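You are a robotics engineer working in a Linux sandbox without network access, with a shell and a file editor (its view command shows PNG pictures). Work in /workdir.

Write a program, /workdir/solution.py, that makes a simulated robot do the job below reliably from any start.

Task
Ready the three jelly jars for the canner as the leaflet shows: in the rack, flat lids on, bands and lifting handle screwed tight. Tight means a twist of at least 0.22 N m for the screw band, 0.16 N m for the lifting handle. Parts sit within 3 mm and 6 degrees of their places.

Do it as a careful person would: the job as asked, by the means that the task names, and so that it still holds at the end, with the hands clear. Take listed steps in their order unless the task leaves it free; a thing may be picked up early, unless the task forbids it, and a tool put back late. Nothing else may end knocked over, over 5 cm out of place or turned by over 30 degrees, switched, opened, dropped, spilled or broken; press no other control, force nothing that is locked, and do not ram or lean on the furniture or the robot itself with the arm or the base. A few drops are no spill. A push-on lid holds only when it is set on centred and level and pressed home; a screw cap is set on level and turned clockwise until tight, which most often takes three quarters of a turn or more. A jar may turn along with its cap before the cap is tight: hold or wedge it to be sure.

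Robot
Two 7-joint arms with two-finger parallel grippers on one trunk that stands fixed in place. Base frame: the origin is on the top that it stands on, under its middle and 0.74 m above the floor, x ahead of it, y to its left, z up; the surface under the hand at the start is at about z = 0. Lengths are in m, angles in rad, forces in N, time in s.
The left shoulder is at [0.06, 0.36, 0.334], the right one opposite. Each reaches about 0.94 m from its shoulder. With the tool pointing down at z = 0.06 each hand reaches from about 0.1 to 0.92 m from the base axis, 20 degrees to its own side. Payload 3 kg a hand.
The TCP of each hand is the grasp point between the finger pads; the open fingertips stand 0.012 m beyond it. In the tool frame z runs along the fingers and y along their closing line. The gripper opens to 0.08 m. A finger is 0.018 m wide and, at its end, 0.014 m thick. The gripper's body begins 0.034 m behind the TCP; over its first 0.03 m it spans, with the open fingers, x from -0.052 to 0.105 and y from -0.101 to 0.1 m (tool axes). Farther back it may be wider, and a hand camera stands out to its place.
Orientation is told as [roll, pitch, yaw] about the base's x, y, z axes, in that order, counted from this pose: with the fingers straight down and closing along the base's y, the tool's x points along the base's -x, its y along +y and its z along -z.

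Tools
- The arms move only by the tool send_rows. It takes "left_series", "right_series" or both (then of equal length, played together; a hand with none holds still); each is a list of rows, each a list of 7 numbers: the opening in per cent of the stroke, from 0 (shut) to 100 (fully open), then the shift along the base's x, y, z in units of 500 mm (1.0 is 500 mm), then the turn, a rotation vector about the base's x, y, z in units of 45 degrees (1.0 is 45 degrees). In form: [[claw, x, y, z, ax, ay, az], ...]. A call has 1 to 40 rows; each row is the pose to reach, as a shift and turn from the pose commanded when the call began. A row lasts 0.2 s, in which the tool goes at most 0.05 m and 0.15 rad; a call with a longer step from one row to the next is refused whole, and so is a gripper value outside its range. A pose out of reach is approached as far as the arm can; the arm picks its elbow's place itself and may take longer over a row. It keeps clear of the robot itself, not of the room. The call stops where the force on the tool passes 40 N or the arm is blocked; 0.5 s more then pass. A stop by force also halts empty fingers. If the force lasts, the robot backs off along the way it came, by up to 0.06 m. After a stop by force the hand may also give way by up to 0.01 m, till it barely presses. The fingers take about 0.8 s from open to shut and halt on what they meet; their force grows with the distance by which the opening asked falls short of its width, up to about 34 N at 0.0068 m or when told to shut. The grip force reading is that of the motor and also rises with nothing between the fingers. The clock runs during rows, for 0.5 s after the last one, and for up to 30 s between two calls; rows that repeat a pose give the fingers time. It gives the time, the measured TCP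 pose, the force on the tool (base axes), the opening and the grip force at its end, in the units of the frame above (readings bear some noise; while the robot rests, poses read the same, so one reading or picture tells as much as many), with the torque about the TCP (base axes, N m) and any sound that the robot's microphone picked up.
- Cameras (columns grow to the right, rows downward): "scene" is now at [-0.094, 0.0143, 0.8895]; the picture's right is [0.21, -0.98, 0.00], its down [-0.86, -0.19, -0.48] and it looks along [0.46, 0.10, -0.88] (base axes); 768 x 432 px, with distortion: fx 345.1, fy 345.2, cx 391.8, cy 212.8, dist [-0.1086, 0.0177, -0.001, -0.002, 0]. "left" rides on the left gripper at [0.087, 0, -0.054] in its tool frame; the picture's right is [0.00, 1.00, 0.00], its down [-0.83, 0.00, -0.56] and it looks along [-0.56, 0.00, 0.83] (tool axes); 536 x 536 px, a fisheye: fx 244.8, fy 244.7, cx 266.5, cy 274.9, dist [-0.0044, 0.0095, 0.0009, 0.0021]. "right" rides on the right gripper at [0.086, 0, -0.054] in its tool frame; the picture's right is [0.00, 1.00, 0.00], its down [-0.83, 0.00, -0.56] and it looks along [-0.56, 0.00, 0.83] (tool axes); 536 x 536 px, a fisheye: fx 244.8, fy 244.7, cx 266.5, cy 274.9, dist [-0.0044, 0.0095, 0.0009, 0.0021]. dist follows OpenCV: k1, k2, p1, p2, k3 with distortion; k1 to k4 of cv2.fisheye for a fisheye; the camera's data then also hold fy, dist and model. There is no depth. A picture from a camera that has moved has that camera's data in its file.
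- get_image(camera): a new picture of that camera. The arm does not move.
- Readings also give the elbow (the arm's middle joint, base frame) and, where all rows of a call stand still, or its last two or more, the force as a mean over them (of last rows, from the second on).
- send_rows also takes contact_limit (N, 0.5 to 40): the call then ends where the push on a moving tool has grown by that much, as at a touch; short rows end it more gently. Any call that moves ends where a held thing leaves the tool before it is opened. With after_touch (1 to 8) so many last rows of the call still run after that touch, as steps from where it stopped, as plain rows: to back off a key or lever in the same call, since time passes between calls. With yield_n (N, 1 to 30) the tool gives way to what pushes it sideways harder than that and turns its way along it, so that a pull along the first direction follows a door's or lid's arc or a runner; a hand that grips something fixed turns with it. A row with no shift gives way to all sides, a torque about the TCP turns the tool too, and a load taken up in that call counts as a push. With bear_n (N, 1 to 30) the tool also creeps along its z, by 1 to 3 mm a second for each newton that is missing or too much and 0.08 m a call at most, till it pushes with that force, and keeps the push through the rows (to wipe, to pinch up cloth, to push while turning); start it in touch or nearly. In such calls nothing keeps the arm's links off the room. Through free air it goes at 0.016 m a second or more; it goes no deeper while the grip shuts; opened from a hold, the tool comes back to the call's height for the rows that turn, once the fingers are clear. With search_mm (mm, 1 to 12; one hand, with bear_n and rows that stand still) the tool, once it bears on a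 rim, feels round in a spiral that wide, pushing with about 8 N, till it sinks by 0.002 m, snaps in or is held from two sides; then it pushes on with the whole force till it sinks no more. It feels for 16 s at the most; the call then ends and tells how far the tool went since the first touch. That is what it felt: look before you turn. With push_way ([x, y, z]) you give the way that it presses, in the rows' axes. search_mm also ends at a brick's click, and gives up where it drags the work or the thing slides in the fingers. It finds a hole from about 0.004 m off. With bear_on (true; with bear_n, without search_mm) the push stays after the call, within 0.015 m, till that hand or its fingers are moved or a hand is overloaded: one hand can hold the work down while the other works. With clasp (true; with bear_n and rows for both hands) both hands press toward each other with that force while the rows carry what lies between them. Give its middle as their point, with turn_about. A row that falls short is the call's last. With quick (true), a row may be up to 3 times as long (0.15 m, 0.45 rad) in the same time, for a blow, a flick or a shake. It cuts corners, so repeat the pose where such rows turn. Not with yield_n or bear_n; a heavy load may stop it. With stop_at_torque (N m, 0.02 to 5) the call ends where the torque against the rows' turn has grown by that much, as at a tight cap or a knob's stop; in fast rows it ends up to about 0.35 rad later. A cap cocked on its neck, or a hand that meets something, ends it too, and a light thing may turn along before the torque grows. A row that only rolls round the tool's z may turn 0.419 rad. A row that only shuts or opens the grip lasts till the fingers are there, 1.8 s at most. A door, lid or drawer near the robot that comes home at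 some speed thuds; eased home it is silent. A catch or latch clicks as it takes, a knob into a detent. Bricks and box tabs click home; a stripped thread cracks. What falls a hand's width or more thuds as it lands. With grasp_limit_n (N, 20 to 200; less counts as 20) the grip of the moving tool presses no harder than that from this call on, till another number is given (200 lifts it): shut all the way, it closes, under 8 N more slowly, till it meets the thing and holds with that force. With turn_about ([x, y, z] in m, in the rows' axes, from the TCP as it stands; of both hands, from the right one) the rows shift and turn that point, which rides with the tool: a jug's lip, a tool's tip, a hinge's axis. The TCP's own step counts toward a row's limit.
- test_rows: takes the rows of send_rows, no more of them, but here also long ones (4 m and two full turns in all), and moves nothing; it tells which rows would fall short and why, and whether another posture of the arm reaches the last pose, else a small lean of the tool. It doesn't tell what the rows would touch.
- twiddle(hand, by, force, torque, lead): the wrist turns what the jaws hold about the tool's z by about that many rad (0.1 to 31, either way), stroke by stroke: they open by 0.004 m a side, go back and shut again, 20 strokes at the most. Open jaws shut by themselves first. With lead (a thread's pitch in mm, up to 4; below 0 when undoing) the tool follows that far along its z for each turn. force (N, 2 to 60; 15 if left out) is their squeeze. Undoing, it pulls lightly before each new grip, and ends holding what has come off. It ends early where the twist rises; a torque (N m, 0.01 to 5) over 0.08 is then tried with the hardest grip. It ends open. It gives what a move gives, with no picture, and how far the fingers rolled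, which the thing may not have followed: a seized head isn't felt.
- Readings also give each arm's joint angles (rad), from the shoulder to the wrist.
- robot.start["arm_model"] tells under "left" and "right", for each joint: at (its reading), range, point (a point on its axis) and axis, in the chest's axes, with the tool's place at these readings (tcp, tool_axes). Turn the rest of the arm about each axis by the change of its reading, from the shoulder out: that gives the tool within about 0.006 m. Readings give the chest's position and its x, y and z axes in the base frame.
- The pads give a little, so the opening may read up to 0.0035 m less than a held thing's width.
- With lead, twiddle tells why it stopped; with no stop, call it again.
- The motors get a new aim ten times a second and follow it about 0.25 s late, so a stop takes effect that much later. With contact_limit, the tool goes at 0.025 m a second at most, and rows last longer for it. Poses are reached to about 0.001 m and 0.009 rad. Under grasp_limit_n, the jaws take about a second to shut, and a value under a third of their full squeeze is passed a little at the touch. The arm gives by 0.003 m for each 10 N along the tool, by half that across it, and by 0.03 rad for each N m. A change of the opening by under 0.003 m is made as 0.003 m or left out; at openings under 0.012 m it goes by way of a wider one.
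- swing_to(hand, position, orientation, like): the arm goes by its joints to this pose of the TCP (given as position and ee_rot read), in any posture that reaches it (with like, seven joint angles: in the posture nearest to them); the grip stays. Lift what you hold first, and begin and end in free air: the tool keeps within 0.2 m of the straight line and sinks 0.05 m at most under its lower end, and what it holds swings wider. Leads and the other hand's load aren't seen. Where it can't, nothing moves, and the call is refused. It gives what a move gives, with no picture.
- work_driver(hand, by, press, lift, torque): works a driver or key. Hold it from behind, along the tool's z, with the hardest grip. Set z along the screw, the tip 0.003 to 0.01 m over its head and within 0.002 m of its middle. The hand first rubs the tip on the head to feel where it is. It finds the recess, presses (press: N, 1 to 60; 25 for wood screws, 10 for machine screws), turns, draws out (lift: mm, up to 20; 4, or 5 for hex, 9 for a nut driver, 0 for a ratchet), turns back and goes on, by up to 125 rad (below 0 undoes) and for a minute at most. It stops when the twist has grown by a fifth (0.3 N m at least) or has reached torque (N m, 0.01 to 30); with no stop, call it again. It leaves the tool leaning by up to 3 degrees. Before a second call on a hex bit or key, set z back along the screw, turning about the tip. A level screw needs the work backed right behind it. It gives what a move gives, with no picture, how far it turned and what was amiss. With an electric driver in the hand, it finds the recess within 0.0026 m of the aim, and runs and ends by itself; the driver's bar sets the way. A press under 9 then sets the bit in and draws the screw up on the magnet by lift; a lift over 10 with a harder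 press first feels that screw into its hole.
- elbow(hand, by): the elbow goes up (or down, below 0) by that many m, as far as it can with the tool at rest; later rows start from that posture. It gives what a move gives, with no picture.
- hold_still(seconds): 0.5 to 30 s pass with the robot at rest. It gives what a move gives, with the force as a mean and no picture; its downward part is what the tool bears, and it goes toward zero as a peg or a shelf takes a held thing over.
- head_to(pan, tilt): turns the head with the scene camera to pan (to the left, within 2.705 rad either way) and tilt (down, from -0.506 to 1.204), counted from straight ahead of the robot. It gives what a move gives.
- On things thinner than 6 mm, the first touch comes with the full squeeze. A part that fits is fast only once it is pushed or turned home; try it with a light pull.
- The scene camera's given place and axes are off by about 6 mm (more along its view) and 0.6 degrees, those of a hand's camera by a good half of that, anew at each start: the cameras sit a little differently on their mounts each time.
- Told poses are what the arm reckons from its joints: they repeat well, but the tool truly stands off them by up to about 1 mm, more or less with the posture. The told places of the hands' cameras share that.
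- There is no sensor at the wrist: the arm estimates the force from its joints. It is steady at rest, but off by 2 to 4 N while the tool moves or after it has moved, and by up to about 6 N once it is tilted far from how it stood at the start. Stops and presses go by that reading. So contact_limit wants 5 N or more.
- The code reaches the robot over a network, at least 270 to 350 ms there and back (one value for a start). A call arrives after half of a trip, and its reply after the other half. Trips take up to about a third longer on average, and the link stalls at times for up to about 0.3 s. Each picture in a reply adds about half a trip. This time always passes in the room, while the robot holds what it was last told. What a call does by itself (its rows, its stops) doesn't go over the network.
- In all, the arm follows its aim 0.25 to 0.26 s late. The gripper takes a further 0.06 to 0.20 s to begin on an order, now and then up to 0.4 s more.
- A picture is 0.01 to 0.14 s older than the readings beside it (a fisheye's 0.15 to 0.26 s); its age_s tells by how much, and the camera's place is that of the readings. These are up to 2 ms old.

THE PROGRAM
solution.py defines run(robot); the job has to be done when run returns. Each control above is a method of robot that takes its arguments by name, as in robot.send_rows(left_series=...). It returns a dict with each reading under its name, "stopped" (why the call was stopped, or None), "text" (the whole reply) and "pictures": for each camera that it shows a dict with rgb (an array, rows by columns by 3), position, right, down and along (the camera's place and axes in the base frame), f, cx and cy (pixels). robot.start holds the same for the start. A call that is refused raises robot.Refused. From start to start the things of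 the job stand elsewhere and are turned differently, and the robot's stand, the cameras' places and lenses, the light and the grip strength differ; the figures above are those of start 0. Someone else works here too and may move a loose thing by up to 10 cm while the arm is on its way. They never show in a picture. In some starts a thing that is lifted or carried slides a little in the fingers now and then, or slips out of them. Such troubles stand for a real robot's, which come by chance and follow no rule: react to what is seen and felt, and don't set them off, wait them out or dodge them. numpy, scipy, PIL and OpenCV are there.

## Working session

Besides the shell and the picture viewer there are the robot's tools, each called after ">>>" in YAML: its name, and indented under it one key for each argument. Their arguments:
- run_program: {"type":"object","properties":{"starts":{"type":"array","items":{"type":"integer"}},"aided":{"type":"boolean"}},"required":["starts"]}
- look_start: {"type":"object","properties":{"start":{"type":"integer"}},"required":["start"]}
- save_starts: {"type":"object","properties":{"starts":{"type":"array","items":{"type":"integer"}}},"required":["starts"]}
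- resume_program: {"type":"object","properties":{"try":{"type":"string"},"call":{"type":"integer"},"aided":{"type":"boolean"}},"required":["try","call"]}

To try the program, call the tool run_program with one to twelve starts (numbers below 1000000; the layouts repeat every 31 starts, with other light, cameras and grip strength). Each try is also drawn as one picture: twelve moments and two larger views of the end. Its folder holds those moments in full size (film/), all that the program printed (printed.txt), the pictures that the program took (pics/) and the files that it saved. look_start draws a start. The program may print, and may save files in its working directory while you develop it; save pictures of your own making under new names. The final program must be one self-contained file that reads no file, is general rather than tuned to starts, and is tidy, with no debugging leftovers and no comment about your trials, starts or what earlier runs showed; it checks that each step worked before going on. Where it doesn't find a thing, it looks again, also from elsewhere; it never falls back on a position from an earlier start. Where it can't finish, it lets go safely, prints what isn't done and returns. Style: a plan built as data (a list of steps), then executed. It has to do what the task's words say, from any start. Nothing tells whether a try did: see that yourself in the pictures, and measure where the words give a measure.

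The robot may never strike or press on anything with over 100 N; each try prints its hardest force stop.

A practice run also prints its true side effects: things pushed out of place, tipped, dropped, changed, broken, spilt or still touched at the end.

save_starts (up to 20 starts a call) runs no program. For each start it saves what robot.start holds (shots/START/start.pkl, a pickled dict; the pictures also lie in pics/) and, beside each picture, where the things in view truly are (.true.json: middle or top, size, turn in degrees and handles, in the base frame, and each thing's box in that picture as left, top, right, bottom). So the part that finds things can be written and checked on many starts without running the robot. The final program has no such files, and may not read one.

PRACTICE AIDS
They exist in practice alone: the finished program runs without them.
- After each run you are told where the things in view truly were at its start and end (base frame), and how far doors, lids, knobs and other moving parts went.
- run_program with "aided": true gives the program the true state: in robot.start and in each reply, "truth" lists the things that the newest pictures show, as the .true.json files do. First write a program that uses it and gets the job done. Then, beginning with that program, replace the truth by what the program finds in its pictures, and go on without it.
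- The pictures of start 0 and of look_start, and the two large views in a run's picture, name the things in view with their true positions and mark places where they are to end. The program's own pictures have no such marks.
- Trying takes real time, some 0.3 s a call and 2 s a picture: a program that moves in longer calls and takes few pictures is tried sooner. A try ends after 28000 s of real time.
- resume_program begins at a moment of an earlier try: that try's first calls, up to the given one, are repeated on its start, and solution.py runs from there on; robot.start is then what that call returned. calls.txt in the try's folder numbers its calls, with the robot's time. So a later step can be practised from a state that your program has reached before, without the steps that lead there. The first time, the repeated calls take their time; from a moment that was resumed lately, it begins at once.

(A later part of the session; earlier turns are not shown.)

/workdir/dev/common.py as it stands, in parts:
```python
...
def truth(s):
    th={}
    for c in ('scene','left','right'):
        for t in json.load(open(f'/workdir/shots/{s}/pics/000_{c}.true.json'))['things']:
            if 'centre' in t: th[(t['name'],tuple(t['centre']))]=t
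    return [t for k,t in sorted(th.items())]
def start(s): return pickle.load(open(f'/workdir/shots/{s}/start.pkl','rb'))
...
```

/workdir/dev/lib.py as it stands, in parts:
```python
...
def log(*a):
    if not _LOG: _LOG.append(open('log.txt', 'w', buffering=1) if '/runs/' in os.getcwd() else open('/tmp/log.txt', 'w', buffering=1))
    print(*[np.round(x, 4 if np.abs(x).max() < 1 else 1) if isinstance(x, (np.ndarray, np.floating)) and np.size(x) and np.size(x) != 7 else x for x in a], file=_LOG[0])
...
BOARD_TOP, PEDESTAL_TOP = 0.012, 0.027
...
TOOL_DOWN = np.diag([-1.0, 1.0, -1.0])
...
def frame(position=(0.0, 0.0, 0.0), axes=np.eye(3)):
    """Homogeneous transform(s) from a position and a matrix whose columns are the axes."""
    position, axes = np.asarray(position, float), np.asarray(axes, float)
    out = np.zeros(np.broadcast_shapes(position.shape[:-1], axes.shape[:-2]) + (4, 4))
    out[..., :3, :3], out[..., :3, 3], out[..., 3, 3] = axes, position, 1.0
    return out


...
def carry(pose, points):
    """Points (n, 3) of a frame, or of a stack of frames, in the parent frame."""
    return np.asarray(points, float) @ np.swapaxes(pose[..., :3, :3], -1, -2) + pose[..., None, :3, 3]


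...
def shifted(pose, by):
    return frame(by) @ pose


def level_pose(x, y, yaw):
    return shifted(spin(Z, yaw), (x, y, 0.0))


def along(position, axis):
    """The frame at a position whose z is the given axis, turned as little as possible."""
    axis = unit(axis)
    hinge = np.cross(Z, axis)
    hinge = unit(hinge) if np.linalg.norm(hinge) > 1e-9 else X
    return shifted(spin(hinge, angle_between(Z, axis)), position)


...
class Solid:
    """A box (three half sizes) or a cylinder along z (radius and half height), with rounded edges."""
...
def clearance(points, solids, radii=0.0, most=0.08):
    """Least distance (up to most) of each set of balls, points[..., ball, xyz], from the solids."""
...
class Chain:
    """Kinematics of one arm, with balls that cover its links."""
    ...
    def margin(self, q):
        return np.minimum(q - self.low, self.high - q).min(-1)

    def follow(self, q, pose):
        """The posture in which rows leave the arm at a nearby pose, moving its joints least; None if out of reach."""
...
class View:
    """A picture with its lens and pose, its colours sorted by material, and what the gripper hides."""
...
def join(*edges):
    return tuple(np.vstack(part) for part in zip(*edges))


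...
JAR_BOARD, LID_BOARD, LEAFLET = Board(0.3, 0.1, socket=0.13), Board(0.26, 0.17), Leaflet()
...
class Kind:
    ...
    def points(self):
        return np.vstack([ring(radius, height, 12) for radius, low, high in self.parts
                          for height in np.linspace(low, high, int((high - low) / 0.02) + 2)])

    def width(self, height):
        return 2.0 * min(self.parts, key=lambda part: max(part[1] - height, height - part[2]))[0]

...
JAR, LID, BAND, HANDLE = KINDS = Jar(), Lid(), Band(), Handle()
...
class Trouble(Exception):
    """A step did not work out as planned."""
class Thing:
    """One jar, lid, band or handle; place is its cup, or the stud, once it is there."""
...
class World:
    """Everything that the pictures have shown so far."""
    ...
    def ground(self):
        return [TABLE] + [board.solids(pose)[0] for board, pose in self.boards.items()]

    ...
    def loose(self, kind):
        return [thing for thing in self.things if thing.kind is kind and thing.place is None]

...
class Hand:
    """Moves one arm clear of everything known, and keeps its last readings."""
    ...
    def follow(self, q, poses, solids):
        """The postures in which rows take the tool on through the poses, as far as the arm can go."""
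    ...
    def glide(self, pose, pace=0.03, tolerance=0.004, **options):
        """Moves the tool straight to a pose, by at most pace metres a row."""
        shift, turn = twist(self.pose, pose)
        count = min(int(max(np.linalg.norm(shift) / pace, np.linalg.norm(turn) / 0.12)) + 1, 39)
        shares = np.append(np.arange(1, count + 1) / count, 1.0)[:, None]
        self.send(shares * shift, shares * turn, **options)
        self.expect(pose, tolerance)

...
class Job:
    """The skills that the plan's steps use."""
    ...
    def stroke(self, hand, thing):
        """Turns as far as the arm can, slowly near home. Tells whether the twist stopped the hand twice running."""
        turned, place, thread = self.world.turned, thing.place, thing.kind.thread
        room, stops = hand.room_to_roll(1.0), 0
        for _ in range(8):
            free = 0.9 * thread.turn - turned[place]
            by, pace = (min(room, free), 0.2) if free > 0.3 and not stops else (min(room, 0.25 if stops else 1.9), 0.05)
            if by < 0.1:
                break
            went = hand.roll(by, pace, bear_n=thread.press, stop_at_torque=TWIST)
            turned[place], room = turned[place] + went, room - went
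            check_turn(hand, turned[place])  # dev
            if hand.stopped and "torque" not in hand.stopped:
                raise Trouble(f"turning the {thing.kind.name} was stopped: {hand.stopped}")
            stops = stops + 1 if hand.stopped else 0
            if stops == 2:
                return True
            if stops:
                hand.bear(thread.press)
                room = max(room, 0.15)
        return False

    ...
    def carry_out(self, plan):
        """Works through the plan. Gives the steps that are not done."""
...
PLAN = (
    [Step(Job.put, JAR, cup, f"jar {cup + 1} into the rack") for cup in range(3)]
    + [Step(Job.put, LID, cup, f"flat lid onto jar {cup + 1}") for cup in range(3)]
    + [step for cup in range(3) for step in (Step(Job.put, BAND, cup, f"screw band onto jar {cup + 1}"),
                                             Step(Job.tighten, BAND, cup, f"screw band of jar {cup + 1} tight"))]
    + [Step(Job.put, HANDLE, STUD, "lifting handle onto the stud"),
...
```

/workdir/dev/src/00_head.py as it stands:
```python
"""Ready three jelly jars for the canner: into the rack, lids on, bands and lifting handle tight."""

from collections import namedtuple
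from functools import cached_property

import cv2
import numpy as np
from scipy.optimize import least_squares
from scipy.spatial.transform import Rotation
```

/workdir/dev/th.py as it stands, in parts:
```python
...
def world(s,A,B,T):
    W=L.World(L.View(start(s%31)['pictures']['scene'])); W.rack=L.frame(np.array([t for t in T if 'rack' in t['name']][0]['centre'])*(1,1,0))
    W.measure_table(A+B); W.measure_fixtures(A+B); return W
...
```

```bash
cd /workdir; cat dev/src/devlog.py dev/build.py dev/fake.py dev/common.py dev/lg.sh dev/rv.py; ls runs | tail -30; ls runs/020_start6 | head -30
```

```text
import time, pickle, os
np.set_printoptions(precision=4, suppress=True, linewidth=220)
_LOG = []; _T = {'truth': None, 'n': 0, 'clock': 0.0}
def log(*a):
    if not _LOG: _LOG.append(open('log.txt', 'w', buffering=1) if '/runs/' in os.getcwd() else open('/tmp/log.txt', 'w', buffering=1))
    print(*[np.round(x, 4 if np.abs(x).max() < 1 else 1) if isinstance(x, (np.ndarray, np.floating)) and np.size(x) and np.size(x) != 7 else x for x in a], file=_LOG[0])
def log_reply(side, r):
    extra = [l[:260] for l in r["text"].split("\n") if not l.startswith(("left", "right", "chest", "head", "clock"))] if _T['n'] else ''
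    log("  #%d" % _T['n'], side[0], r["clock"], r[side + "_position"], r[side + "_ee_rot"], "F", r[side + "_force"], "Tz", r[side + "_ft_torque"][2], "w", r[side + "_grip_width"], "q", np.round(r[side + "_joint angles"], 2).tolist(), extra or "")
def describe(g):
    a = g[:3, 2]
    return "(%.1f %.1f %.1f p%.1f r%.1f)" % (*(1000 * g[:3, 3]), np.degrees(np.arctan2(a[0], -a[2])), np.degrees(np.arcsin(a[1])))
def nearest(name, p):
    T = [t for t in _T['truth'] or [] if t['name'].endswith(name.split()[0]) and 'centre' in t]
    return min(T, key=lambda t: np.linalg.norm(np.array(t['centre']) - p)) if T else None
def check(name, pose, tool=None):
    t = nearest(name, pose[:3, 3])
    if t:
        e = 1000 * (pose[:3, 3] - t['centre']) * ((1, 1, 0) if name == 'rack' else 1)
        if tool is not None: e = e @ tool[:3, :3]
        log("       ERR", name, np.round(e, 1), "tilt %.1f true %s" % (np.degrees(tilt_of(pose)), t['tilt']), t['centre'], t['yaw'])
def check_turn(hand, turned):
    p = hand.pose[:3, 3]
    log("     turned %.2f" % turned, [(n, t['centre'], t['yaw'], t['tilt']) for n in (('band', 'jar', 'rack') if p[2] < 0.1 else ('handle', 'rack')) for t in [nearest(n, p)] if t])
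def keep_picture(hand, picture):
    with open('views.pkl' if '/runs/' in os.getcwd() else '/tmp/views.pkl', 'ab') as f:
        pickle.dump(dict(n=_T['n'], side=hand.side, tool=hand.pose, mount=hand.mount, width=hand.width, felt=hand.felt, truth=_T['truth'],
                         held=hand.held and hand.held.kind.name, grip=hand.grip, pic={k: v for k, v in picture.items() if k != 'rgb'}), f)
    log("  #%d picture" % _T['n'], hand.side)
class Spy:
    def __init__(s, robot): s.robot, s.start, s.Refused = robot, robot.start, robot.Refused; _T['truth'] = robot.start.get('truth')
    def __getattr__(s, name):
        def call(**k):
            r = getattr(s.robot, name)(**k); _T['n'] += 1
            if r.get('clock', 0) > 1700 or _T['n'] > 1500: raise SystemExit('budget')
            if r.get('truth'): _T['truth'] = r['truth']
            return r
        return call
import sys,glob,re,os
# build.py out [final] [extra files...]
out=sys.argv[1]; final='final' in sys.argv[2:]
extra=[a for a in sys.argv[2:] if a.endswith('.py')]
skip=[a[1:] for a in sys.argv[2:] if a.startswith('-')]
src=''
for f in sorted(glob.glob('/workdir/dev/src/[0-9]*.py')):
    if any(os.path.basename(f).startswith(s) for s in skip): continue
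    src+=open(f).read()
    if f.endswith('00_head.py') and not final: src+=open('/workdir/dev/src/devlog.py').read()
for f in extra: src+=open(f).read()
if final:
    src='\n'.join(l for l in src.split('\n') if not l.rstrip().endswith('# dev'))
    src=src.replace(' as why:',':')
open(out,'w').write(src.rstrip('\n')+'\n')
"""kinematic stand-in for the robot, for dry runs of the planner"""
import sys,time; sys.path.insert(0,'/workdir/dev'); sys.path.insert(0,'/workdir')
from common import *
import solution as S
from solution import *
class Fake:
    class Refused(Exception): pass
    def __init__(s,n):
        s.start=start(n); s.start['truth']=truth(n); s.r=dict(s.start); s.r['text']=''; s.n=0
        s.C={h:Chain(s.start['arm_model'][h],np.array(s.start['chest position'])) for h in('left','right')}
    def put(s,h,T,q):
        s.r=dict(s.r); s.r[h+'_position']=T[:3,3].tolist(); s.r[h+'_ee_rot']=Rotation.from_matrix(T[:3,:3]@TOOL_DOWN).as_euler('xyz').tolist(); s.r[h+'_joint angles']=list(q); s.n+=1; return s.r
    def swing_to(s,hand,position,orientation,like):
        return s.put(hand,frame(position,Rotation.from_euler('xyz',orientation).as_matrix()@TOOL_DOWN),like)
    def send_rows(s,**k):
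        h='left' if 'left_series' in k else 'right'; q=np.array(s.r[h+'_joint angles'])
        T0=frame(s.r[h+'_position'],Rotation.from_euler('xyz',s.r[h+'_ee_rot']).as_matrix()@TOOL_DOWN)
        for r in np.array(k[h+'_series']):
            T=frame(T0[:3,3]+r[1:4]*.5,Rotation.from_rotvec(r[4:]*np.pi/4).as_matrix()@T0[:3,:3])
            Q=s.C[h].postures(T[None],q[6]+np.linspace(-.6,.6,241))[1]
            if len(Q): q=Q[np.argmin(np.linalg.norm(Q-q,axis=1))]
            else: S.log('FAKE no ik')
        s.r[h+'_grip_width']=r[0]*0.0008
        return s.put(h,T,q)
    def get_image(s,camera): return dict(pictures=s.start['pictures'],truth=s.start['truth'])
if __name__=='__main__':
    import os; os.chdir('/tmp')
    for n in map(int,sys.argv[1:]):
        t=time.time(); S.log('=====',n); f=Fake(n); S.run(f); print(n,f.n,round(time.time()-t,1))
import json,pickle,glob,numpy as np,cv2
def truth(s):
    th={}
    for c in ('scene','left','right'):
        for t in json.load(open(f'/workdir/shots/{s}/pics/000_{c}.true.json'))['things']:
            if 'centre' in t: th[(t['name'],tuple(t['centre']))]=t
    return [t for k,t in sorted(th.items())]
def start(s): return pickle.load(open(f'/workdir/shots/{s}/start.pkl','rb'))
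class Cam:
    def __init__(s,d,rgb=None):
        s.p=np.array(d['position'],float); s.R=np.array([d['right'],d['down'],d['along']],float).T
        u,_,vt=np.linalg.svd(s.R); s.R=u@vt
        s.f=np.array([d['f'],d['fy']]); s.c=np.array([d['cx'],d['cy']]); s.k=np.array(d['dist'],float); s.fish=d['model']=='fisheye'
        s.rgb=d.get('rgb') if rgb is None else rgb
    def proj(s,P):
        q=(np.asarray(P,float)-s.p)@s.R
        if s.fish:
            r=np.hypot(q[...,0],q[...,1])+1e-12; t=np.arctan2(r,q[...,2]); t2=t*t
            td=t*(1+t2*(s.k[0]+t2*(s.k[1]+t2*(s.k[2]+t2*s.k[3]))))
            return q[...,:2]*(td/r)[...,None]*s.f+s.c
        x=q[...,0]/q[...,2];y=q[...,1]/q[...,2];r2=x*x+y*y;k=s.k
        m=1+r2*(k[0]+r2*(k[1]+r2*k[4]))
        return np.stack([x*m+2*k[2]*x*y+k[3]*(r2+2*x*x),y*m+k[2]*(r2+2*y*y)+2*k[3]*x*y],-1)*s.f+s.c
def load(f):
    f=f[:-4] if f.endswith('.png') else f
    return Cam(json.load(open(f+'.json')),cv2.imread(f+'.png')[...,::-1].copy())
def ortho(cam,o,u,v,w,h,res,grid=0.01,gm=0.7):
    o,u,v=map(np.array,(o,u,v))
    a=(np.arange(int(w/res))+.5)*res-w/2; b=(np.arange(int(h/res))+.5)*res-h/2
    P=o+a[None,:,None]*u-b[:,None,None]*v
    uv=cam.proj(P).astype(np.float32)
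    im=cv2.remap(cam.rgb[...,::-1],uv[...,0],uv[...,1],cv2.INTER_CUBIC)
    im=(255*(im/255.)**gm).astype(np.uint8)
    if grid:
        for i in range(-50,51):
            for j in range(-50,51):
                x=int((i*grid+w/2)/res);y=int((h/2-j*grid)/res)
                cv2.circle(im,(x,y),2 if i==0 or j==0 else 1,(0,255,255) if (i,j)!=(0,0) else (255,0,255),-1)
    return im
#!/bin/bash
# lg.sh run from to [width]
sed -n "$2,$3p" /workdir/runs/$1/log.txt | grep -v "option\|found\|jar ways\| picture " | sed 's/; the commanded pose is now the measured one//; s/, /,/g' | cut -c1-${4:-230}
"""views of a run"""
import sys,glob,pickle,os; sys.path.insert(0,'/workdir/dev')
import numpy as np, cv2
from PIL import Image
def metas(run):
    d='/workdir/runs/'+run; M=[]
    with open(d+'/views.pkl','rb') as f:
        while True:
            try: M.append(pickle.load(f))
            except EOFError: break
    P=[p for p in sorted(glob.glob(d+'/pics/*.png'),key=lambda p:int(os.path.basename(p).split('_')[0])) if 'scene' not in p and not os.path.basename(p).startswith('000')]
    assert len(P)==len(M),(len(P),len(M))
    for m,p in zip(M,P): m['file']=p
    return {m['n']:m for m in M}
def view(L,m,mount=None,felt=None):
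    pic=dict(m['pic'],rgb=np.array(Image.open(m['file']).convert('RGB')))
    return L.View(pic,m['tool']@(m['mount'] if mount is None else mount),m['tool'],m['width'],m['felt'] if felt is None else felt)
def crop(L,v,p,half=0.06,size=360,marks=(),gamma=0.8):
    c=v.project(np.array([p]))[0]; r=half*v.focal[0]/np.linalg.norm(np.array(p)-v.eye); s=size/(2*r)
    A=np.float32([[s,0,size/2-s*c[0]],[0,s,size/2-s*c[1]]])
    im=cv2.warpAffine(np.clip(v.rgb,0,255),A,(size,size),flags=cv2.INTER_CUBIC); im=(255*np.clip(im/255,0,1)**gamma).astype(np.uint8)
    for (kind,pose),col in zip(marks,[(255,0,0),(0,255,255),(255,0,255)]):
        pts=L.carry(pose,kind.outline(L.carry(L.inverse(pose),[v.eye])[0])[0])
        for u in v.project(pts)@A[:,:2].T+A[:,2]: cv2.circle(im,(int(round(u[0])),int(round(u[1]))),1,col,-1)
    return im
def save(ims,cols,out='/workdir/dev/a.png'):
    ims=list(ims)+[np.zeros_like(ims[0])]*(-len(ims)%cols)
    Image.fromarray(np.vstack([np.hstack(ims[i:i+cols]) for i in range(0,len(ims),cols)])).save(out)
def true(m,name,p=None):
    T=[t for t in m['truth'] if t['name'].endswith(name)]
    return T if p is None else min(T,key=lambda t:np.linalg.norm(np.array(t['centre'])-p))
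004_start0
005_start0
006_start0
007_start0
008_start0
009_start0
010_start0
011_start0
012_start0
013_start0
014_start0
015_start0
016_start0
017_start1
017_start4
017_start5
018_start1
018_start18
018_start24
018_start27
018_start3
018_start4
019_start0
019_start6
020_start0
020_start15
020_start24
020_start6
021_start0
022_start0
film
film.png
log.txt
pics
printed.txt
solution.py
views.pkl
```

```bash
cd /workdir; python3 dev/build.py dev/lib.py; python3 - <<'E'
import sys; sys.path.insert(0,'dev')
from common import *
for n in (0,4): 
    for t in truth(n): print(t)
    print()
E
cat dev/data.py | head -40
```

```text
{'name': 'canning leaflet', 'centre': [0.638, 0.119, 0.133], 'size': [0.42, 0.193, 0.265], 'yaw': -91.0, 'tilt': 0, 'foot_top_z': [0.0, 0.265], 'box': [388, 184, 545, 470]}
{'name': 'canning rack', 'centre': [0.352, 0.09, 0.013], 'size': [0.172, 0.172, 0.026], 'yaw': -90.0, 'tilt': 0, 'foot_top_z': [0.0, 0.026], 'box': [501, 89, 533, 154]}
{'name': 'currant jelly jar', 'centre': [0.192, 0.352, 0.031], 'size': [0.054, 0.054, 0.062], 'yaw': -110.0, 'tilt': 0, 'foot_top_z': [0.0, 0.062]}
{'name': 'currant jelly jar', 'centre': [0.323, 0.295, 0.043], 'size': [0.054, 0.054, 0.062], 'yaw': -170.0, 'tilt': 0, 'foot_top_z': [0.012, 0.074]}
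{'name': 'currant jelly jar', 'centre': [0.419, 0.275, 0.043], 'size': [0.054, 0.054, 0.062], 'yaw': -93.0, 'tilt': 0, 'foot_top_z': [0.012, 0.074]}
{'name': 'flat lid', 'centre': [0.26, -0.117, 0.029], 'size': [0.049, 0.049, 0.005], 'yaw': -89.0, 'tilt': 0, 'foot_top_z': [0.027, 0.032]}
{'name': 'flat lid', 'centre': [0.348, -0.116, 0.029], 'size': [0.049, 0.049, 0.005], 'yaw': -89.0, 'tilt': 0, 'foot_top_z': [0.027, 0.032], 'box': [444, 28, 506, 90]}
{'name': 'flat lid', 'centre': [0.436, -0.114, 0.029], 'size': [0.049, 0.049, 0.005], 'yaw': -89.0, 'tilt': 0, 'foot_top_z': [0.027, 0.032], 'box': [443, 90, 493, 149]}
{'name': 'jar board', 'centre': [0.367, 0.278, 0.02], 'size': [0.1, 0.3, 0.04], 'yaw': -93.0, 'tilt': 0, 'foot_top_z': [0.0, 0.04]}
{'name': 'lid board', 'centre': [0.349, -0.159, 0.014], 'size': [0.17, 0.26, 0.027], 'yaw': -89.0, 'tilt': 0, 'foot_top_z': [0.0, 0.027], 'box': [333, -3, 522, 177]}
{'name': 'lifting handle', 'centre': [0.497, 0.271, 0.072], 'size': [0.034, 0.032, 0.12], 'yaw': -93.0, 'tilt': 0, 'foot_top_z': [0.012, 0.132]}
{'name': 'screw band', 'centre': [0.224, -0.202, 0.02], 'size': [0.056, 0.056, 0.015], 'yaw': -104.0, 'tilt': 0, 'foot_top_z': [0.012, 0.027]}
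{'name': 'screw band', 'centre': [0.321, -0.21, 0.02], 'size': [0.056, 0.056, 0.015], 'yaw': 9.0, 'tilt': 0, 'foot_top_z': [0.012, 0.027], 'box': [375, 6, 440, 47]}
{'name': 'screw band', 'centre': [0.473, -0.187, 0.02], 'size': [0.056, 0.056, 0.015], 'yaw': 169.0, 'tilt': 0, 'foot_top_z': [0.012, 0.027], 'box': [385, 102, 444, 164]}
{'name': 'yellow t-shirt', 'centre': [0.537, -0.385, 0.006], 'corners': [[0.7, -0.292, 0.003], [0.375, -0.289, 0.009], [0.371, -0.509, 0.002], [0.703, -0.509, 0.002]], 'top_z': 0.019, 'own_corners': [[0.371, -0.509, 0.002], [0.703, -0.509, 0.002], [0.605, -0.406, 0.005], [0.468, -0.401, 0.005]], 'lies_open': 0.51, 'neck': [0.537, -0.485, 0.006], 'box': [92, 39, 365, 288]}

{'name': 'canning leaflet', 'centre': [0.641, 0.18, 0.133], 'size': [0.42, 0.193, 0.265], 'yaw': -90.0, 'tilt': 0, 'foot_top_z': [0.0, 0.265], 'box': [331, 175, 545, 393]}
{'name': 'canning rack', 'centre': [0.352, 0.19, 0.013], 'size': [0.172, 0.172, 0.026], 'yaw': -90.0, 'tilt': 0, 'foot_top_z': [0.0, 0.026], 'box': [399, 21, 533, 168]}
{'name': 'currant jelly jar', 'centre': [0.217, 0.473, 0.031], 'size': [0.054, 0.054, 0.062], 'yaw': -115.0, 'tilt': 0, 'foot_top_z': [0.0, 0.062]}
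{'name': 'currant jelly jar', 'centre': [0.325, 0.509, 0.027], 'size': [0.054, 0.054, 0.062], 'yaw': 14.0, 'tilt': 88, 'foot_top_z': [-0.008, 0.062]}
{'name': 'currant jelly jar', 'centre': [0.417, 0.502, 0.026], 'size': [0.054, 0.054, 0.062], 'yaw': -170.0, 'tilt': 92, 'foot_top_z': [-0.009, 0.061]}
{'name': 'flat lid', 'centre': [0.253, 0.013, 0.029], 'size': [0.049, 0.049, 0.005], 'yaw': -86.0, 'tilt': 0, 'foot_top_z': [0.027, 0.032], 'box': [378, 6, 410, 23]}
{'name': 'flat lid', 'centre': [0.341, 0.019, 0.029], 'size': [0.049, 0.049, 0.005], 'yaw': -86.0, 'tilt': 0, 'foot_top_z': [0.027, 0.032], 'box': [372, 35, 420, 78]}
{'name': 'flat lid', 'centre': [0.429, 0.025, 0.029], 'size': [0.049, 0.049, 0.005], 'yaw': -86.0, 'tilt': 0, 'foot_top_z': [0.027, 0.032], 'box': [376, 91, 417, 133]}
{'name': 'jar board', 'centre': [0.362, 0.39, 0.02], 'size': [0.1, 0.3, 0.04], 'yaw': -90.0, 'tilt': 0, 'foot_top_z': [0.0, 0.04], 'box': [471, 86, 544, 204]}
{'name': 'lid board', 'centre': [0.344, -0.024, 0.014], 'size': [0.17, 0.26, 0.027], 'yaw': -86.0, 'tilt': 0, 'foot_top_z': [0.0, 0.027], 'box': [293, -7, 468, 163]}
{'name': 'lifting handle', 'centre': [0.51, 0.444, 0.019], 'size': [0.034, 0.032, 0.12], 'yaw': -60.0, 'tilt': 78, 'foot_top_z': [-0.009, 0.048], 'box': [514, 164, 546, 225]}
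{'name': 'screw band', 'centre': [0.262, -0.119, 0.018], 'size': [0.056, 0.056, 0.015], 'yaw': -180.0, 'tilt': 24, 'foot_top_z': [-0.001, 0.037], 'box': [277, -7, 325, 17]}
{'name': 'screw band', 'centre': [0.347, -0.067, 0.02], 'size': [0.056, 0.056, 0.015], 'yaw': -86.0, 'tilt': 0, 'foot_top_z': [0.012, 0.027], 'box': [311, 28, 364, 73]}
{'name': 'screw band', 'centre': [0.476, -0.089, 0.016], 'size': [0.056, 0.056, 0.015], 'yaw': 75.0, 'tilt': 17, 'foot_top_z': [-0.002, 0.033], 'box': [298, 112, 340, 152]}
{'name': 'yellow t-shirt', 'centre': [0.537, -0.285, 0.006], 'corners': [[0.7, -0.192, 0.003], [0.375, -0.189, 0.009], [0.371, -0.409, 0.002], [0.703, -0.409, 0.002]], 'top_z': 0.019, 'own_corners': [[0.371, -0.409, 0.002], [0.703, -0.409, 0.002], [0.605, -0.306, 0.005], [0.468, -0.301, 0.005]], 'lies_open': 0.51, 'neck': [0.537, -0.385, 0.006], 'box': [80, 63, 259, 265]}

import pickle,glob,numpy as np
def surveys(pat='*'):
    out={}
    for f in sorted(glob.glob(f'/workdir/runs/{pat}/survey.pkl')):
        out[int(f.split('_start')[1].split('/')[0])]=f
    return out
def get(s): return pickle.load(open(surveys()[s],'rb'))
import os
def calibrated(s,lib):
    import gc; gc.collect()
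    D=get(s); t=np.array([t for t in D['truth'] if 'rack' in t['name']][0]['centre'])*[1,1,0]
    f=f'/workdir/dev/cal{s}.pkl'
    if not os.path.exists(f):
        C={}
        for side in ('left','right'):
            R=[r for r in D['rec'] if r['tag']=='rack' and r['side']==side]
            M=lib.inverse(R[0]['tool'])@lib.camera_pose(R[0]['pic'])
            V=[lib.View(r['pic'],r['tool']@M,r['tool'],r['width']) for r in R]
            C[side]=(*lib.calibrate(V,M,t),np.median([v.felt for v in V],0))
        pickle.dump(C,open(f,'wb'))
    C=pickle.load(open(f,'rb'))
    for r in D['rec']:
        if r['side']!='scene': r['view']=lib.View(r['pic'],r['tool']@C[r['side']][0],r['tool'],r['width'],C[r['side']][2])
    D['cal']=C; D['T']=lambda n:sorted([t for t in D['truth'] if t['name'].endswith(n)],key=lambda t:t['centre'])
    return D
def show(rgb,gain=1.0): return (255*np.clip(rgb*gain/255,0,1)**.6)[...,::-1].astype(np.uint8).copy()
```

```bash
cd /workdir; python3 - <<'E'
import sys; sys.path.insert(0,'dev')
from common import *
for n in range(31):
    T=truth(n); s=''
    for nm,ab in (('rack','R'),('jar','J'),('lid','L'),('band','B'),('handle','H'),('jar board','jb'),('lid board','lb'),('leaflet','lf')):
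        X=[t for t in T if t['name'].endswith(nm)]
        s+=' '+ab+':'+' '.join('%.2f,%.2f%s'%(*t['centre'][:2],'/%d'%t['tilt'] if t['tilt'] else '') for t in X) if ab not in('L','jb','lb','lf') else ' %s%d'%(ab,len(X))+(''.join('/%d'%t['tilt'] for t in X if t['tilt']))
    print(n,s)
E
```

```text
0  R:0.35,0.09 J:0.19,0.35 0.32,0.29 0.42,0.28 L3 B:0.22,-0.20 0.32,-0.21 0.47,-0.19 H:0.50,0.27 jb1 lb1 lf1
1  R:0.35,-0.11 J:0.26,0.16 0.27,0.05 0.42,0.20/90 L3 B:0.25,-0.41 0.34,-0.42 0.45,-0.40 H:0.52,0.06/85 jb1 lb1 lf1
2  R:0.35,0.19 J:0.23,0.47 0.41,0.44 0.43,0.29/90 L3 B:0.26,-0.12/26 0.34,-0.09 0.43,-0.10 H:0.32,0.42/85 jb1 lb1 lf1
3  R:0.35,0.19 J:0.23,0.50/88 0.33,0.46/18 0.42,0.32/21 L3 B:0.27,-0.07 0.36,-0.09 0.47,-0.07 H:0.40,0.43/80 jb1 lb1 lf1
4  R:0.35,0.19 J:0.22,0.47 0.33,0.51/88 0.42,0.50/92 L3 B:0.26,-0.12/24 0.35,-0.07 0.48,-0.09/17 H:0.51,0.44/78 jb1 lb1 lf1
5  R:0.35,-0.06 J:0.23,0.15 0.33,0.14 0.45,0.25/90 L3 B:0.21,-0.33/21 0.35,-0.32 0.42,-0.33 H:0.45,0.07/78 jb1 lb1 lf1
6  R:0.35,0.19 J:0.33,0.41 0.47,0.34/22 L3 B:0.24,-0.14/19 0.35,-0.10 0.48,-0.14/15 H:0.50,0.52/85 jb0 lb1 lf1
7  R:0.35,-0.01 J:0.26,0.29 0.28,0.18 0.42,0.22 L3 B:0.23,-0.33/20 0.35,-0.29 0.44,-0.34/18 H:0.50,0.25/84 jb1 lb1 lf1
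8  R:0.35,0.19 J:0.22,0.47 0.33,0.39 0.41,0.39 L3 B:0.23,-0.11/18 0.36,-0.09 0.46,-0.14/21 H:0.45,0.45/92 jb1 lb1 lf1
9  R:0.30,-0.06 J:0.14,0.14/22 0.25,0.15 0.36,0.12 L3 B:0.23,-0.39/19 0.31,-0.34 0.42,-0.39/20 H:0.45,0.08/93 jb1 lb1 lf1
10  R:0.35,0.19 J:0.22,0.49 0.33,0.38 0.41,0.38 L3 B:0.24,-0.09 0.34,-0.09 0.47,-0.08 H:0.41,0.44/92 jb1 lb1 lf1
11  R:0.35,-0.06 J:0.19,0.17 0.34,0.14 0.42,0.14 L3 B:0.28,-0.35 0.36,-0.36 0.47,-0.38 H:0.50,0.18/93 jb1 lb1 lf1
12  R:0.35,-0.11 J:0.17,0.11 0.41,0.09 0.50,0.16/19 L3 B:0.28,-0.44 0.37,-0.41 0.45,-0.44 H:0.22,0.03/78 jb1 lb1 lf1
13  R:0.35,-0.11 J:0.21,0.13 0.31,0.04 0.47,0.02/21 L3 B:0.26,-0.39 0.35,-0.39 0.49,-0.43/14 H:0.49,0.13/94 jb1 lb1 lf1
14  R:0.35,0.19 J:0.23,0.49/90 0.33,0.34 0.42,0.36 L3 B:0.22,-0.09 0.30,-0.12 0.49,-0.08/18 H:0.35,0.44/93 jb1 lb1 lf1
15  R:0.35,-0.11 J:0.18,0.11/15 0.33,0.09 0.42,0.02/19 L3 B:0.26,-0.44 0.37,-0.43 0.49,-0.44 H:0.39,0.20/85 jb1 lb1 lf1
16  R:0.35,-0.11 J:0.20,0.10/21 0.30,0.06 0.42,0.09 L3 B:0.25,-0.38 0.35,-0.44/20 0.48,-0.41/19 H:0.50,0.14/94 jb1 lb1 lf1
17  R:0.35,0.19 J:0.27,0.48 0.33,0.36 0.41,0.39 L3 B:0.22,-0.15/13 0.38,-0.11 0.49,-0.12 H:0.50,0.43/94 jb1 lb1 lf1
18  R:0.35,-0.01 J:0.15,0.15/90 0.32,0.26/21 0.41,0.19 L3 B:0.25,-0.33 0.36,-0.33 0.44,-0.31 H:0.49,0.13/78 jb1 lb1 lf1
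19  R:0.35,0.19 J:0.23,0.47/16 0.33,0.39 0.42,0.32/18 L3 B:0.21,-0.08/21 0.35,-0.11 0.43,-0.10 H:0.43,0.41/83 jb1 lb1 lf1
20  R:0.35,0.19 J:0.22,0.48 0.33,0.39 0.41,0.39 L3 B:0.24,-0.13/16 0.36,-0.14/21 0.48,-0.10 H:0.46,0.42/90 jb1 lb1 lf1
21  R:0.35,-0.06 J:0.25,0.17 0.34,0.16 0.51,0.21/19 L3 B:0.27,-0.38 0.36,-0.39/22 0.48,-0.34/25 H:0.41,0.09/92 jb1 lb1 lf1
22  R:0.35,-0.11 J:0.24,0.12 0.34,0.11 0.43,0.10 L3 B:0.26,-0.42/19 0.37,-0.41 0.48,-0.40 H:0.58,0.16/85 jb1 lb1 lf1
23  R:0.35,-0.01 J:0.24,0.18 0.33,0.18 0.41,0.18 L3 B:0.24,-0.28 0.34,-0.33 0.48,-0.31/18 H:0.50,0.24/92 jb1 lb1 lf1
24  R:0.35,-0.11 J:0.19,0.10/19 0.28,0.10 0.41,0.05 L3 B:0.25,-0.44/15 0.39,-0.43 0.47,-0.43 H:0.36,0.15/78 jb1 lb1 lf1
25  R:0.35,0.19 J:0.34,0.41 0.43,0.44 L3 B:0.22,-0.07 0.34,-0.07 0.48,-0.11/14 H:0.51,0.46/84 jb1 lb1 lf1
26  R:0.35,-0.11 J:0.19,0.12 0.28,0.06 0.42,0.06 L3 B:0.24,-0.39 0.36,-0.40 0.47,-0.43 H:0.38,0.13/93 jb1 lb1 lf1
27  R:0.35,0.19 J:0.31,0.50/92 0.41,0.39 L3 B:0.22,-0.13/14 0.32,-0.13/19 0.49,-0.10/17 H:0.32,0.35/81 jb1 lb1 lf1
28  R:0.35,-0.01 J:0.23,0.18 0.33,0.21 0.41,0.21 L3 B:0.24,-0.28 0.36,-0.29 0.47,-0.34/18 H:0.42,0.29/85 jb1 lb1 lf1
29  R:0.35,-0.11 J:0.21,0.16 0.30,0.08 0.41,0.08 L3 B:0.27,-0.43/2 0.38,-0.40 0.48,-0.40 H:0.49,0.08 jb1 lb1 lf1
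30  R:0.35,-0.11 J:0.22,0.11 0.33,0.09 0.41,0.09 L3 B:0.25,-0.44/19 0.36,-0.43 0.48,-0.44/19 H:0.49,0.04/78 jb1 lb1 lf1
```

```bash
cd /workdir; cat > dev/fake.py <<'E'
"""kinematic stand-in for the robot with perception stubs, for dry runs of the planner"""
import sys,time; sys.path.insert(0,'/workdir/dev')
from common import *
import lib as S
from lib import *
class Fake:
    class Refused(Exception): pass
    def __init__(s,n):
        s.start=start(n); s.start['truth']=None; s.r=dict(s.start); s.r['text']=''; s.n=0; s.job=None
        s.C={h:Chain(s.start['arm_model'][h],np.array(s.start['chest position'])) for h in('left','right')}
    def put(s,h,T,q,dt,stopped=None):
        s.r=dict(s.r); s.r[h+'_position']=T[:3,3].tolist(); s.r[h+'_ee_rot']=Rotation.from_matrix(T[:3,:3]@TOOL_DOWN).as_euler('xyz').tolist(); s.r[h+'_joint angles']=list(q); s.n+=1
        s.r['clock']+=dt+.9; s.r['stopped']=stopped; return s.r
    def swing_to(s,hand,position,orientation,like):
        dt=1+1.2*np.abs(np.array(like)-s.r[hand+'_joint angles']).max()
        return s.put(hand,frame(position,Rotation.from_euler('xyz',orientation).as_matrix()@TOOL_DOWN),like,dt)
    def send_rows(s,**k):
        h='left' if 'left_series' in k else 'right'; q=np.array(s.r[h+'_joint angles']); stopped=None
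        T=T0=frame(s.r[h+'_position'],Rotation.from_euler('xyz',s.r[h+'_ee_rot']).as_matrix()@TOOL_DOWN)
        R=np.array(k[h+'_series']); assert 1<=len(R)<=40,len(R)
        for r in R:
            T1=frame(T0[:3,3]+r[1:4]*.5,Rotation.from_rotvec(r[4:]*np.pi/4).as_matrix()@T0[:3,:3])
            q1=s.C[h].follow(q,T1)
            if q1 is None or s.C[h].margin(q1)<0: S.log('FAKE no ik'); print('no ik'); break
            q,T=q1,T1
            if 'stop_at_torque' in k:
                th=s.cur; 
                if s.job.world.turned[th.place]-r[6]*np.pi/4>th.kind.thread.turn: stopped='the torque grew'; break
        s.r[h+'_grip_width']=r[0]*0.0008 if r[0]>0 else s.w
        return s.put(h,T,q,.2*len(R),stopped)
def pose_of(t,kind,rng):
    tl=np.radians(t['tilt']); a=rng.uniform(0,6.28)
    if kind is HANDLE: a=np.radians(t['yaw'])+np.pi/2
    return along(np.array(t['centre']),[np.sin(tl)*np.cos(a),np.sin(tl)*np.sin(a),np.cos(tl)])
def dry(n):
    f=Fake(n); T=truth(n); rng=np.random.default_rng(n)
    g=lambda nm:[t for t in T if t['name'].endswith(nm)]
    def survey(job):
        w=job.world; lp=lambda t,d:level_pose(*t['centre'][:2],np.radians(t['yaw']+d))
        w.rack=lp(g('rack')[0],RACKYAW); w.far=w.rack[0,3]+0.40; w.left=max(w.left,w.rack[1,3]+.55)
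        w.leaflet=lp(g('leaflet')[0],90); w.boards={LID_BOARD:lp(g('lid board')[0],90)}
        if g('jar board'): w.boards[JAR_BOARD]=lp(g('jar board')[0],90)
        if w.things: raise Trouble('second survey')
        for kind in KINDS:
            for t in g(kind.name):
                p=pose_of(t,kind,rng)
                if t['tilt'] and kind is not HANDLE:
                    P=[pose_of(t,kind,rng) for _ in range(60)]
                    p=max(P,key=lambda p:-abs(clearance(carry(p,kind.points()),w.ground()[1:])-0.0))
                w.things.append(Thing(kind,p,[],1))
        for lid in w.loose(LID): w.pedestals.append(Solid(frame(lid.middle * (1.0, 1.0, 0.0)), (0.017, PEDESTAL_TOP - 0.001)))
        job.overviews=[View(f.start['pictures']['scene'])]
    Job.survey=survey; Job.look_again=lambda s,m:None
    Hand.look=lambda s:None
    def hold(s,thing,grip): s.held,s.held_width,s.grip=thing,s.width,grip
    Hand.hold=hold; Hand.follow_slip=lambda s,v:True
    Job.hover=lambda s,hand,move:(_hover(s,hand,move),1)[1]
    World.refine=lambda *a:None; World.locate_stack=World.still_placed=lambda *a:True; World.locate_rack=World.review_rack=lambda *a:None
    def shut(s,kind,height): f.w=kind.width(height); _shut(s,kind,height)
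    Hand.shut_on=shut
    Hand.bear=lambda s,force,gap=0,**k: s.glide(shifted(s.pose,-gap*Z),0.0016)
    def gtt(s,thing,sense): f.cur=thing; return _gtt(s,thing,sense)
    Job.grasp_to_turn=gtt
    f.job=job=Job(f)
    plan=[st for st in PLAN if st.kind is HANDLE or st.place<len(g('jar'))]
    un=job.carry_out(plan)
    return f,[u.words for u in un]
_hover,_shut,_gtt=Job.hover,Hand.shut_on,Job.grasp_to_turn
RACKYAW=90
if __name__=='__main__':
    import os; os.chdir('/tmp')
    for n in map(int,sys.argv[1:]):
        t=time.time(); S.log('=====',n); f,un=dry(n); print(n,'calls',f.n,'clock',round(f.r['clock']),'cpu',round(time.time()-t,1),un,flush=True)
E
grep -h "calibrate\|ERR rack\|^edge\|^fixtures" runs/020_start0/log.txt runs/020_start24/log.txt runs/020_start6/log.txt| head -30; timeout 500 python3 dev/fake.py 0
```

```text
edge [1. 0. 0.] 0.38 40.9
edge [0. 1. 0.] 0.608 36.2
calibrate [ 0.0075 -0.0036 -0.0026 -0.0035 -0.0055 -0.0142  0.352   0.0896  0.0069] rms 0.2996 [19, 21, 19, 20]
calibrate [ 0.0023 -0.0008  0.0035  0.0018 -0.005   0.0036  0.3515  0.0899  0.0001] rms 0.2581 [19, 21, 14, 20]
edge [1. 0. 0.] 0.376 32.3
edge [0. 1. 0.] 0.608 59.9
fixtures [(array([0.3681, 0.2802]), np.float32(0.5433681)), (array([ 0.35  , -0.1577]), np.float32(0.5993006))] [0.6381 0.1184] 0.8088
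       ERR rack [-1.3 -0.2 -0. ] tilt 0.0 true 0 [0.352, 0.09, 0.013] -90.0
       ERR rack [-0.8 -1.3 -0. ] tilt 0.0 true 0 [0.352, 0.09, 0.013] -90.0
fixtures [(array([0.3682, 0.2802]), np.float32(0.65457296)), (array([ 0.3499, -0.1588]), np.float32(0.6040704))] [0.6375 0.1153] 0.8225
edge [1. 0. 0.] 0.384 38.0
edge [0. 1. 0.] 0.616 33.6
calibrate [-0.0008  0.0028  0.0019  0.0096 -0.0003  0.0001  0.3515 -0.1097  0.0004] rms 0.306 [19, 19, 16, 21]
calibrate [ 0.0012 -0.0015  0.0004  0.0049 -0.0007 -0.0002  0.3514 -0.1105  0.0058] rms 0.2378 [20, 21, 20, 19]
edge [1. 0. 0.] 0.38 33.3
edge [0. 1. 0.] 0.608 55.4
fixtures [(array([0.3603, 0.0911]), np.float32(0.54524314)), (array([ 0.3773, -0.3539]), np.float32(0.6668251))] [ 0.6295 -0.1326] 0.8842
       ERR rack [-1.6 -0.7 -0. ] tilt 0.0 true 0 [0.352, -0.11, 0.013] -90.0
       ERR rack [-1.1 -0.3 -0. ] tilt 0.0 true 0 [0.352, -0.11, 0.013] -90.0
       ERR rack [ 0.1 -0.2 -0. ] tilt 0.0 true 0 [0.352, -0.11, 0.013] -90.0
       ERR rack [-1.8 -0.4 -0. ] tilt 0.0 true 0 [0.351, -0.107, 0.013] -92.0
edge [1. 0. 0.] 0.372 33.8
edge [0. 1. 0.] 0.6 15.6
calibrate [-0.0002  0.0042 -0.0029  0.0047  0.0062  0.0056  0.3519  0.19   -0.0024] rms 0.2599 [19, 19, 21, 20]
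calibrate [ 0.0023  0.0028 -0.0049 -0.0034  0.0027  0.0006  0.3513  0.1907 -0.0014] rms 0.3168 [20, 21, 14, 20]
edge [1. 0. 0.] 0.376 29.3
edge [0. 1. 0.] 0.608 62.5
fixtures [(array([0.3596, 0.3965]), np.float32(0.5856061)), (array([ 0.3508, -0.0536]), np.float32(0.64462364))] [0.6317 0.19  ] 0.8709
       ERR rack [-1.3  0.3 -0. ] tilt 0.0 true 0 [0.352, 0.19, 0.013] -90.0
       ERR rack [-1.2 -0.7 -0. ] tilt 0.0 true 0 [0.352, 0.19, 0.013] -90.0
0 calls 278 clock 661 cpu 40.0 []
```

```bash
cd /workdir; sed -i 's/w.far=w.rack\[0,3\]+0.40; w.left=max(w.left,w.rack\[1,3\]+.55)/w.far=w.rack[0,3]+0.38; w.left=w.rack[1,3]+.61/' dev/fake.py; export OMP_NUM_THREADS=1 OPENBLAS_NUM_THREADS=1; (timeout 570 python3 dev/fake.py 1 2 3 4 5 9 12 14 > /tmp/a.txt 2>&1 &  timeout 570 python3 dev/fake.py 18 19 22 24 27 30 10 15 >/tmp/b.txt 2>&1; wait); cat /tmp/a.txt /tmp/b.txt
```

```text
Trying again: the left arm has no clear way
Trying again: the left arm has no clear way
Trying again: the left arm has no clear way
Trying again: the left arm has no clear way
Trying again: the left arm has no clear way
Trying again: the left arm has no clear way
Trying again: the left arm has no clear way
1 calls 42 clock 86 cpu 57.3 ['jar 3 into the rack', 'flat lid onto jar 1', 'flat lid onto jar 2', 'flat lid onto jar 3', 'screw band onto jar 1', 'screw band of jar 1 tight', 'screw band onto jar 2', 'screw band of jar 2 tight', 'screw band onto jar 3', 'screw band of jar 3 tight', 'lifting handle onto the stud', 'lifting handle tight']
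2 calls 289 clock 687 cpu 51.4 []
no ik
Trying again: the left hand did not get where it was sent (it fell short)
no ik
Trying again: the left hand did not get where it was sent (it fell short)
no ik
Trying again: the left hand did not get where it was sent (it fell short)
no ik
Trying again: the left hand did not get where it was sent (it fell short)
no ik
Trying again: the left hand did not get where it was sent (it fell short)
no ik
Trying again: the left hand did not get where it was sent (it fell short)
no ik
Trying again: the left hand did not get where it was sent (it fell short)
no ik
While clearing the hands: the left hand did not get where it was sent (it fell short)
3 calls 33 clock 69 cpu 4.6 ['jar 2 into the rack', 'jar 3 into the rack', 'flat lid onto jar 1', 'flat lid onto jar 2', 'flat lid onto jar 3', 'screw band onto jar 1', 'screw band of jar 1 tight', 'screw band onto jar 2', 'screw band of jar 2 tight', 'screw band onto jar 3', 'screw band of jar 3 tight', 'lifting handle onto the stud', 'lifting handle tight']
4 calls 348 clock 723 cpu 173.3 ['lifting handle onto the stud', 'lifting handle tight']
5 calls 301 clock 704 cpu 66.8 []
Trying again: the left arm has no clear way
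Trying again: the left arm has no clear way
Trying again: the left arm has no clear way
Trying again: the left arm has no clear way
Trying again: the left arm has no clear way
Trying again: the left arm has no clear way
Trying again: the left arm has no clear way
9 calls 183 clock 407 cpu 40.9 ['screw band of jar 3 tight', 'lifting handle onto the stud', 'lifting handle tight']
Trying again: the left arm has no clear way
Trying again: the left arm has no clear way
Trying again: the left arm has no clear way
Trying again: the left arm has no clear way
Trying again: the left arm has no clear way
Trying again: the left arm has no clear way
Trying again: the left arm has no clear way
12 calls 44 clock 88 cpu 20.4 ['jar 3 into the rack', 'flat lid onto jar 1', 'flat lid onto jar 2', 'flat lid onto jar 3', 'screw band onto jar 1', 'screw band of jar 1 tight', 'screw band onto jar 2', 'screw band of jar 2 tight', 'screw band onto jar 3', 'screw band of jar 3 tight', 'lifting handle onto the stud', 'lifting handle tight']
14 calls 303 clock 722 cpu 44.7 []
Trying again: the right arm has no way to put the jar down
Trying again: the right arm has no way to put the jar down
Trying again: the right arm has no way to put the jar down
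Trying again: the right arm has no way to put the jar down
Trying again: the right arm has no way to put the jar down
Trying again: the right arm has no way to put the jar down
Trying again: the right arm has no way to put the jar down
18 calls 70 clock 144 cpu 50.5 ['jar 3 into the rack', 'flat lid onto jar 1', 'flat lid onto jar 2', 'flat lid onto jar 3', 'screw band onto jar 1', 'screw band of jar 1 tight', 'screw band onto jar 2', 'screw band of jar 2 tight', 'screw band onto jar 3', 'screw band of jar 3 tight', 'lifting handle onto the stud', 'lifting handle tight']
19 calls 270 clock 650 cpu 32.2 []
Trying again: the left arm has no clear way
Trying again: the left arm has no clear way
Trying again: the left arm has no clear way
Trying again: the left arm has no clear way
Trying again: the left arm has no clear way
Trying again: the left arm has no clear way
Trying again: the left arm has no clear way
22 calls 187 clock 416 cpu 53.7 ['screw band of jar 3 tight', 'lifting handle onto the stud', 'lifting handle tight']
24 calls 279 clock 666 cpu 93.7 []
27 calls 238 clock 569 cpu 33.9 []
30 calls 284 clock 683 cpu 47.0 []
10 calls 300 clock 706 cpu 67.3 []
Trying again: the left arm has no clear way
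Trying again: the left arm has no clear way
Trying again: the left arm has no clear way
Trying again: the left arm has no clear way
Trying again: the left arm has no clear way
Trying again: the left arm has no clear way
Trying again: the left arm has no clear way
Trying again: the left arm has no clear way
15 calls 184 clock 412 cpu 48.1 ['screw band of jar 3 tight', 'lifting handle onto the stud', 'lifting handle tight']
```

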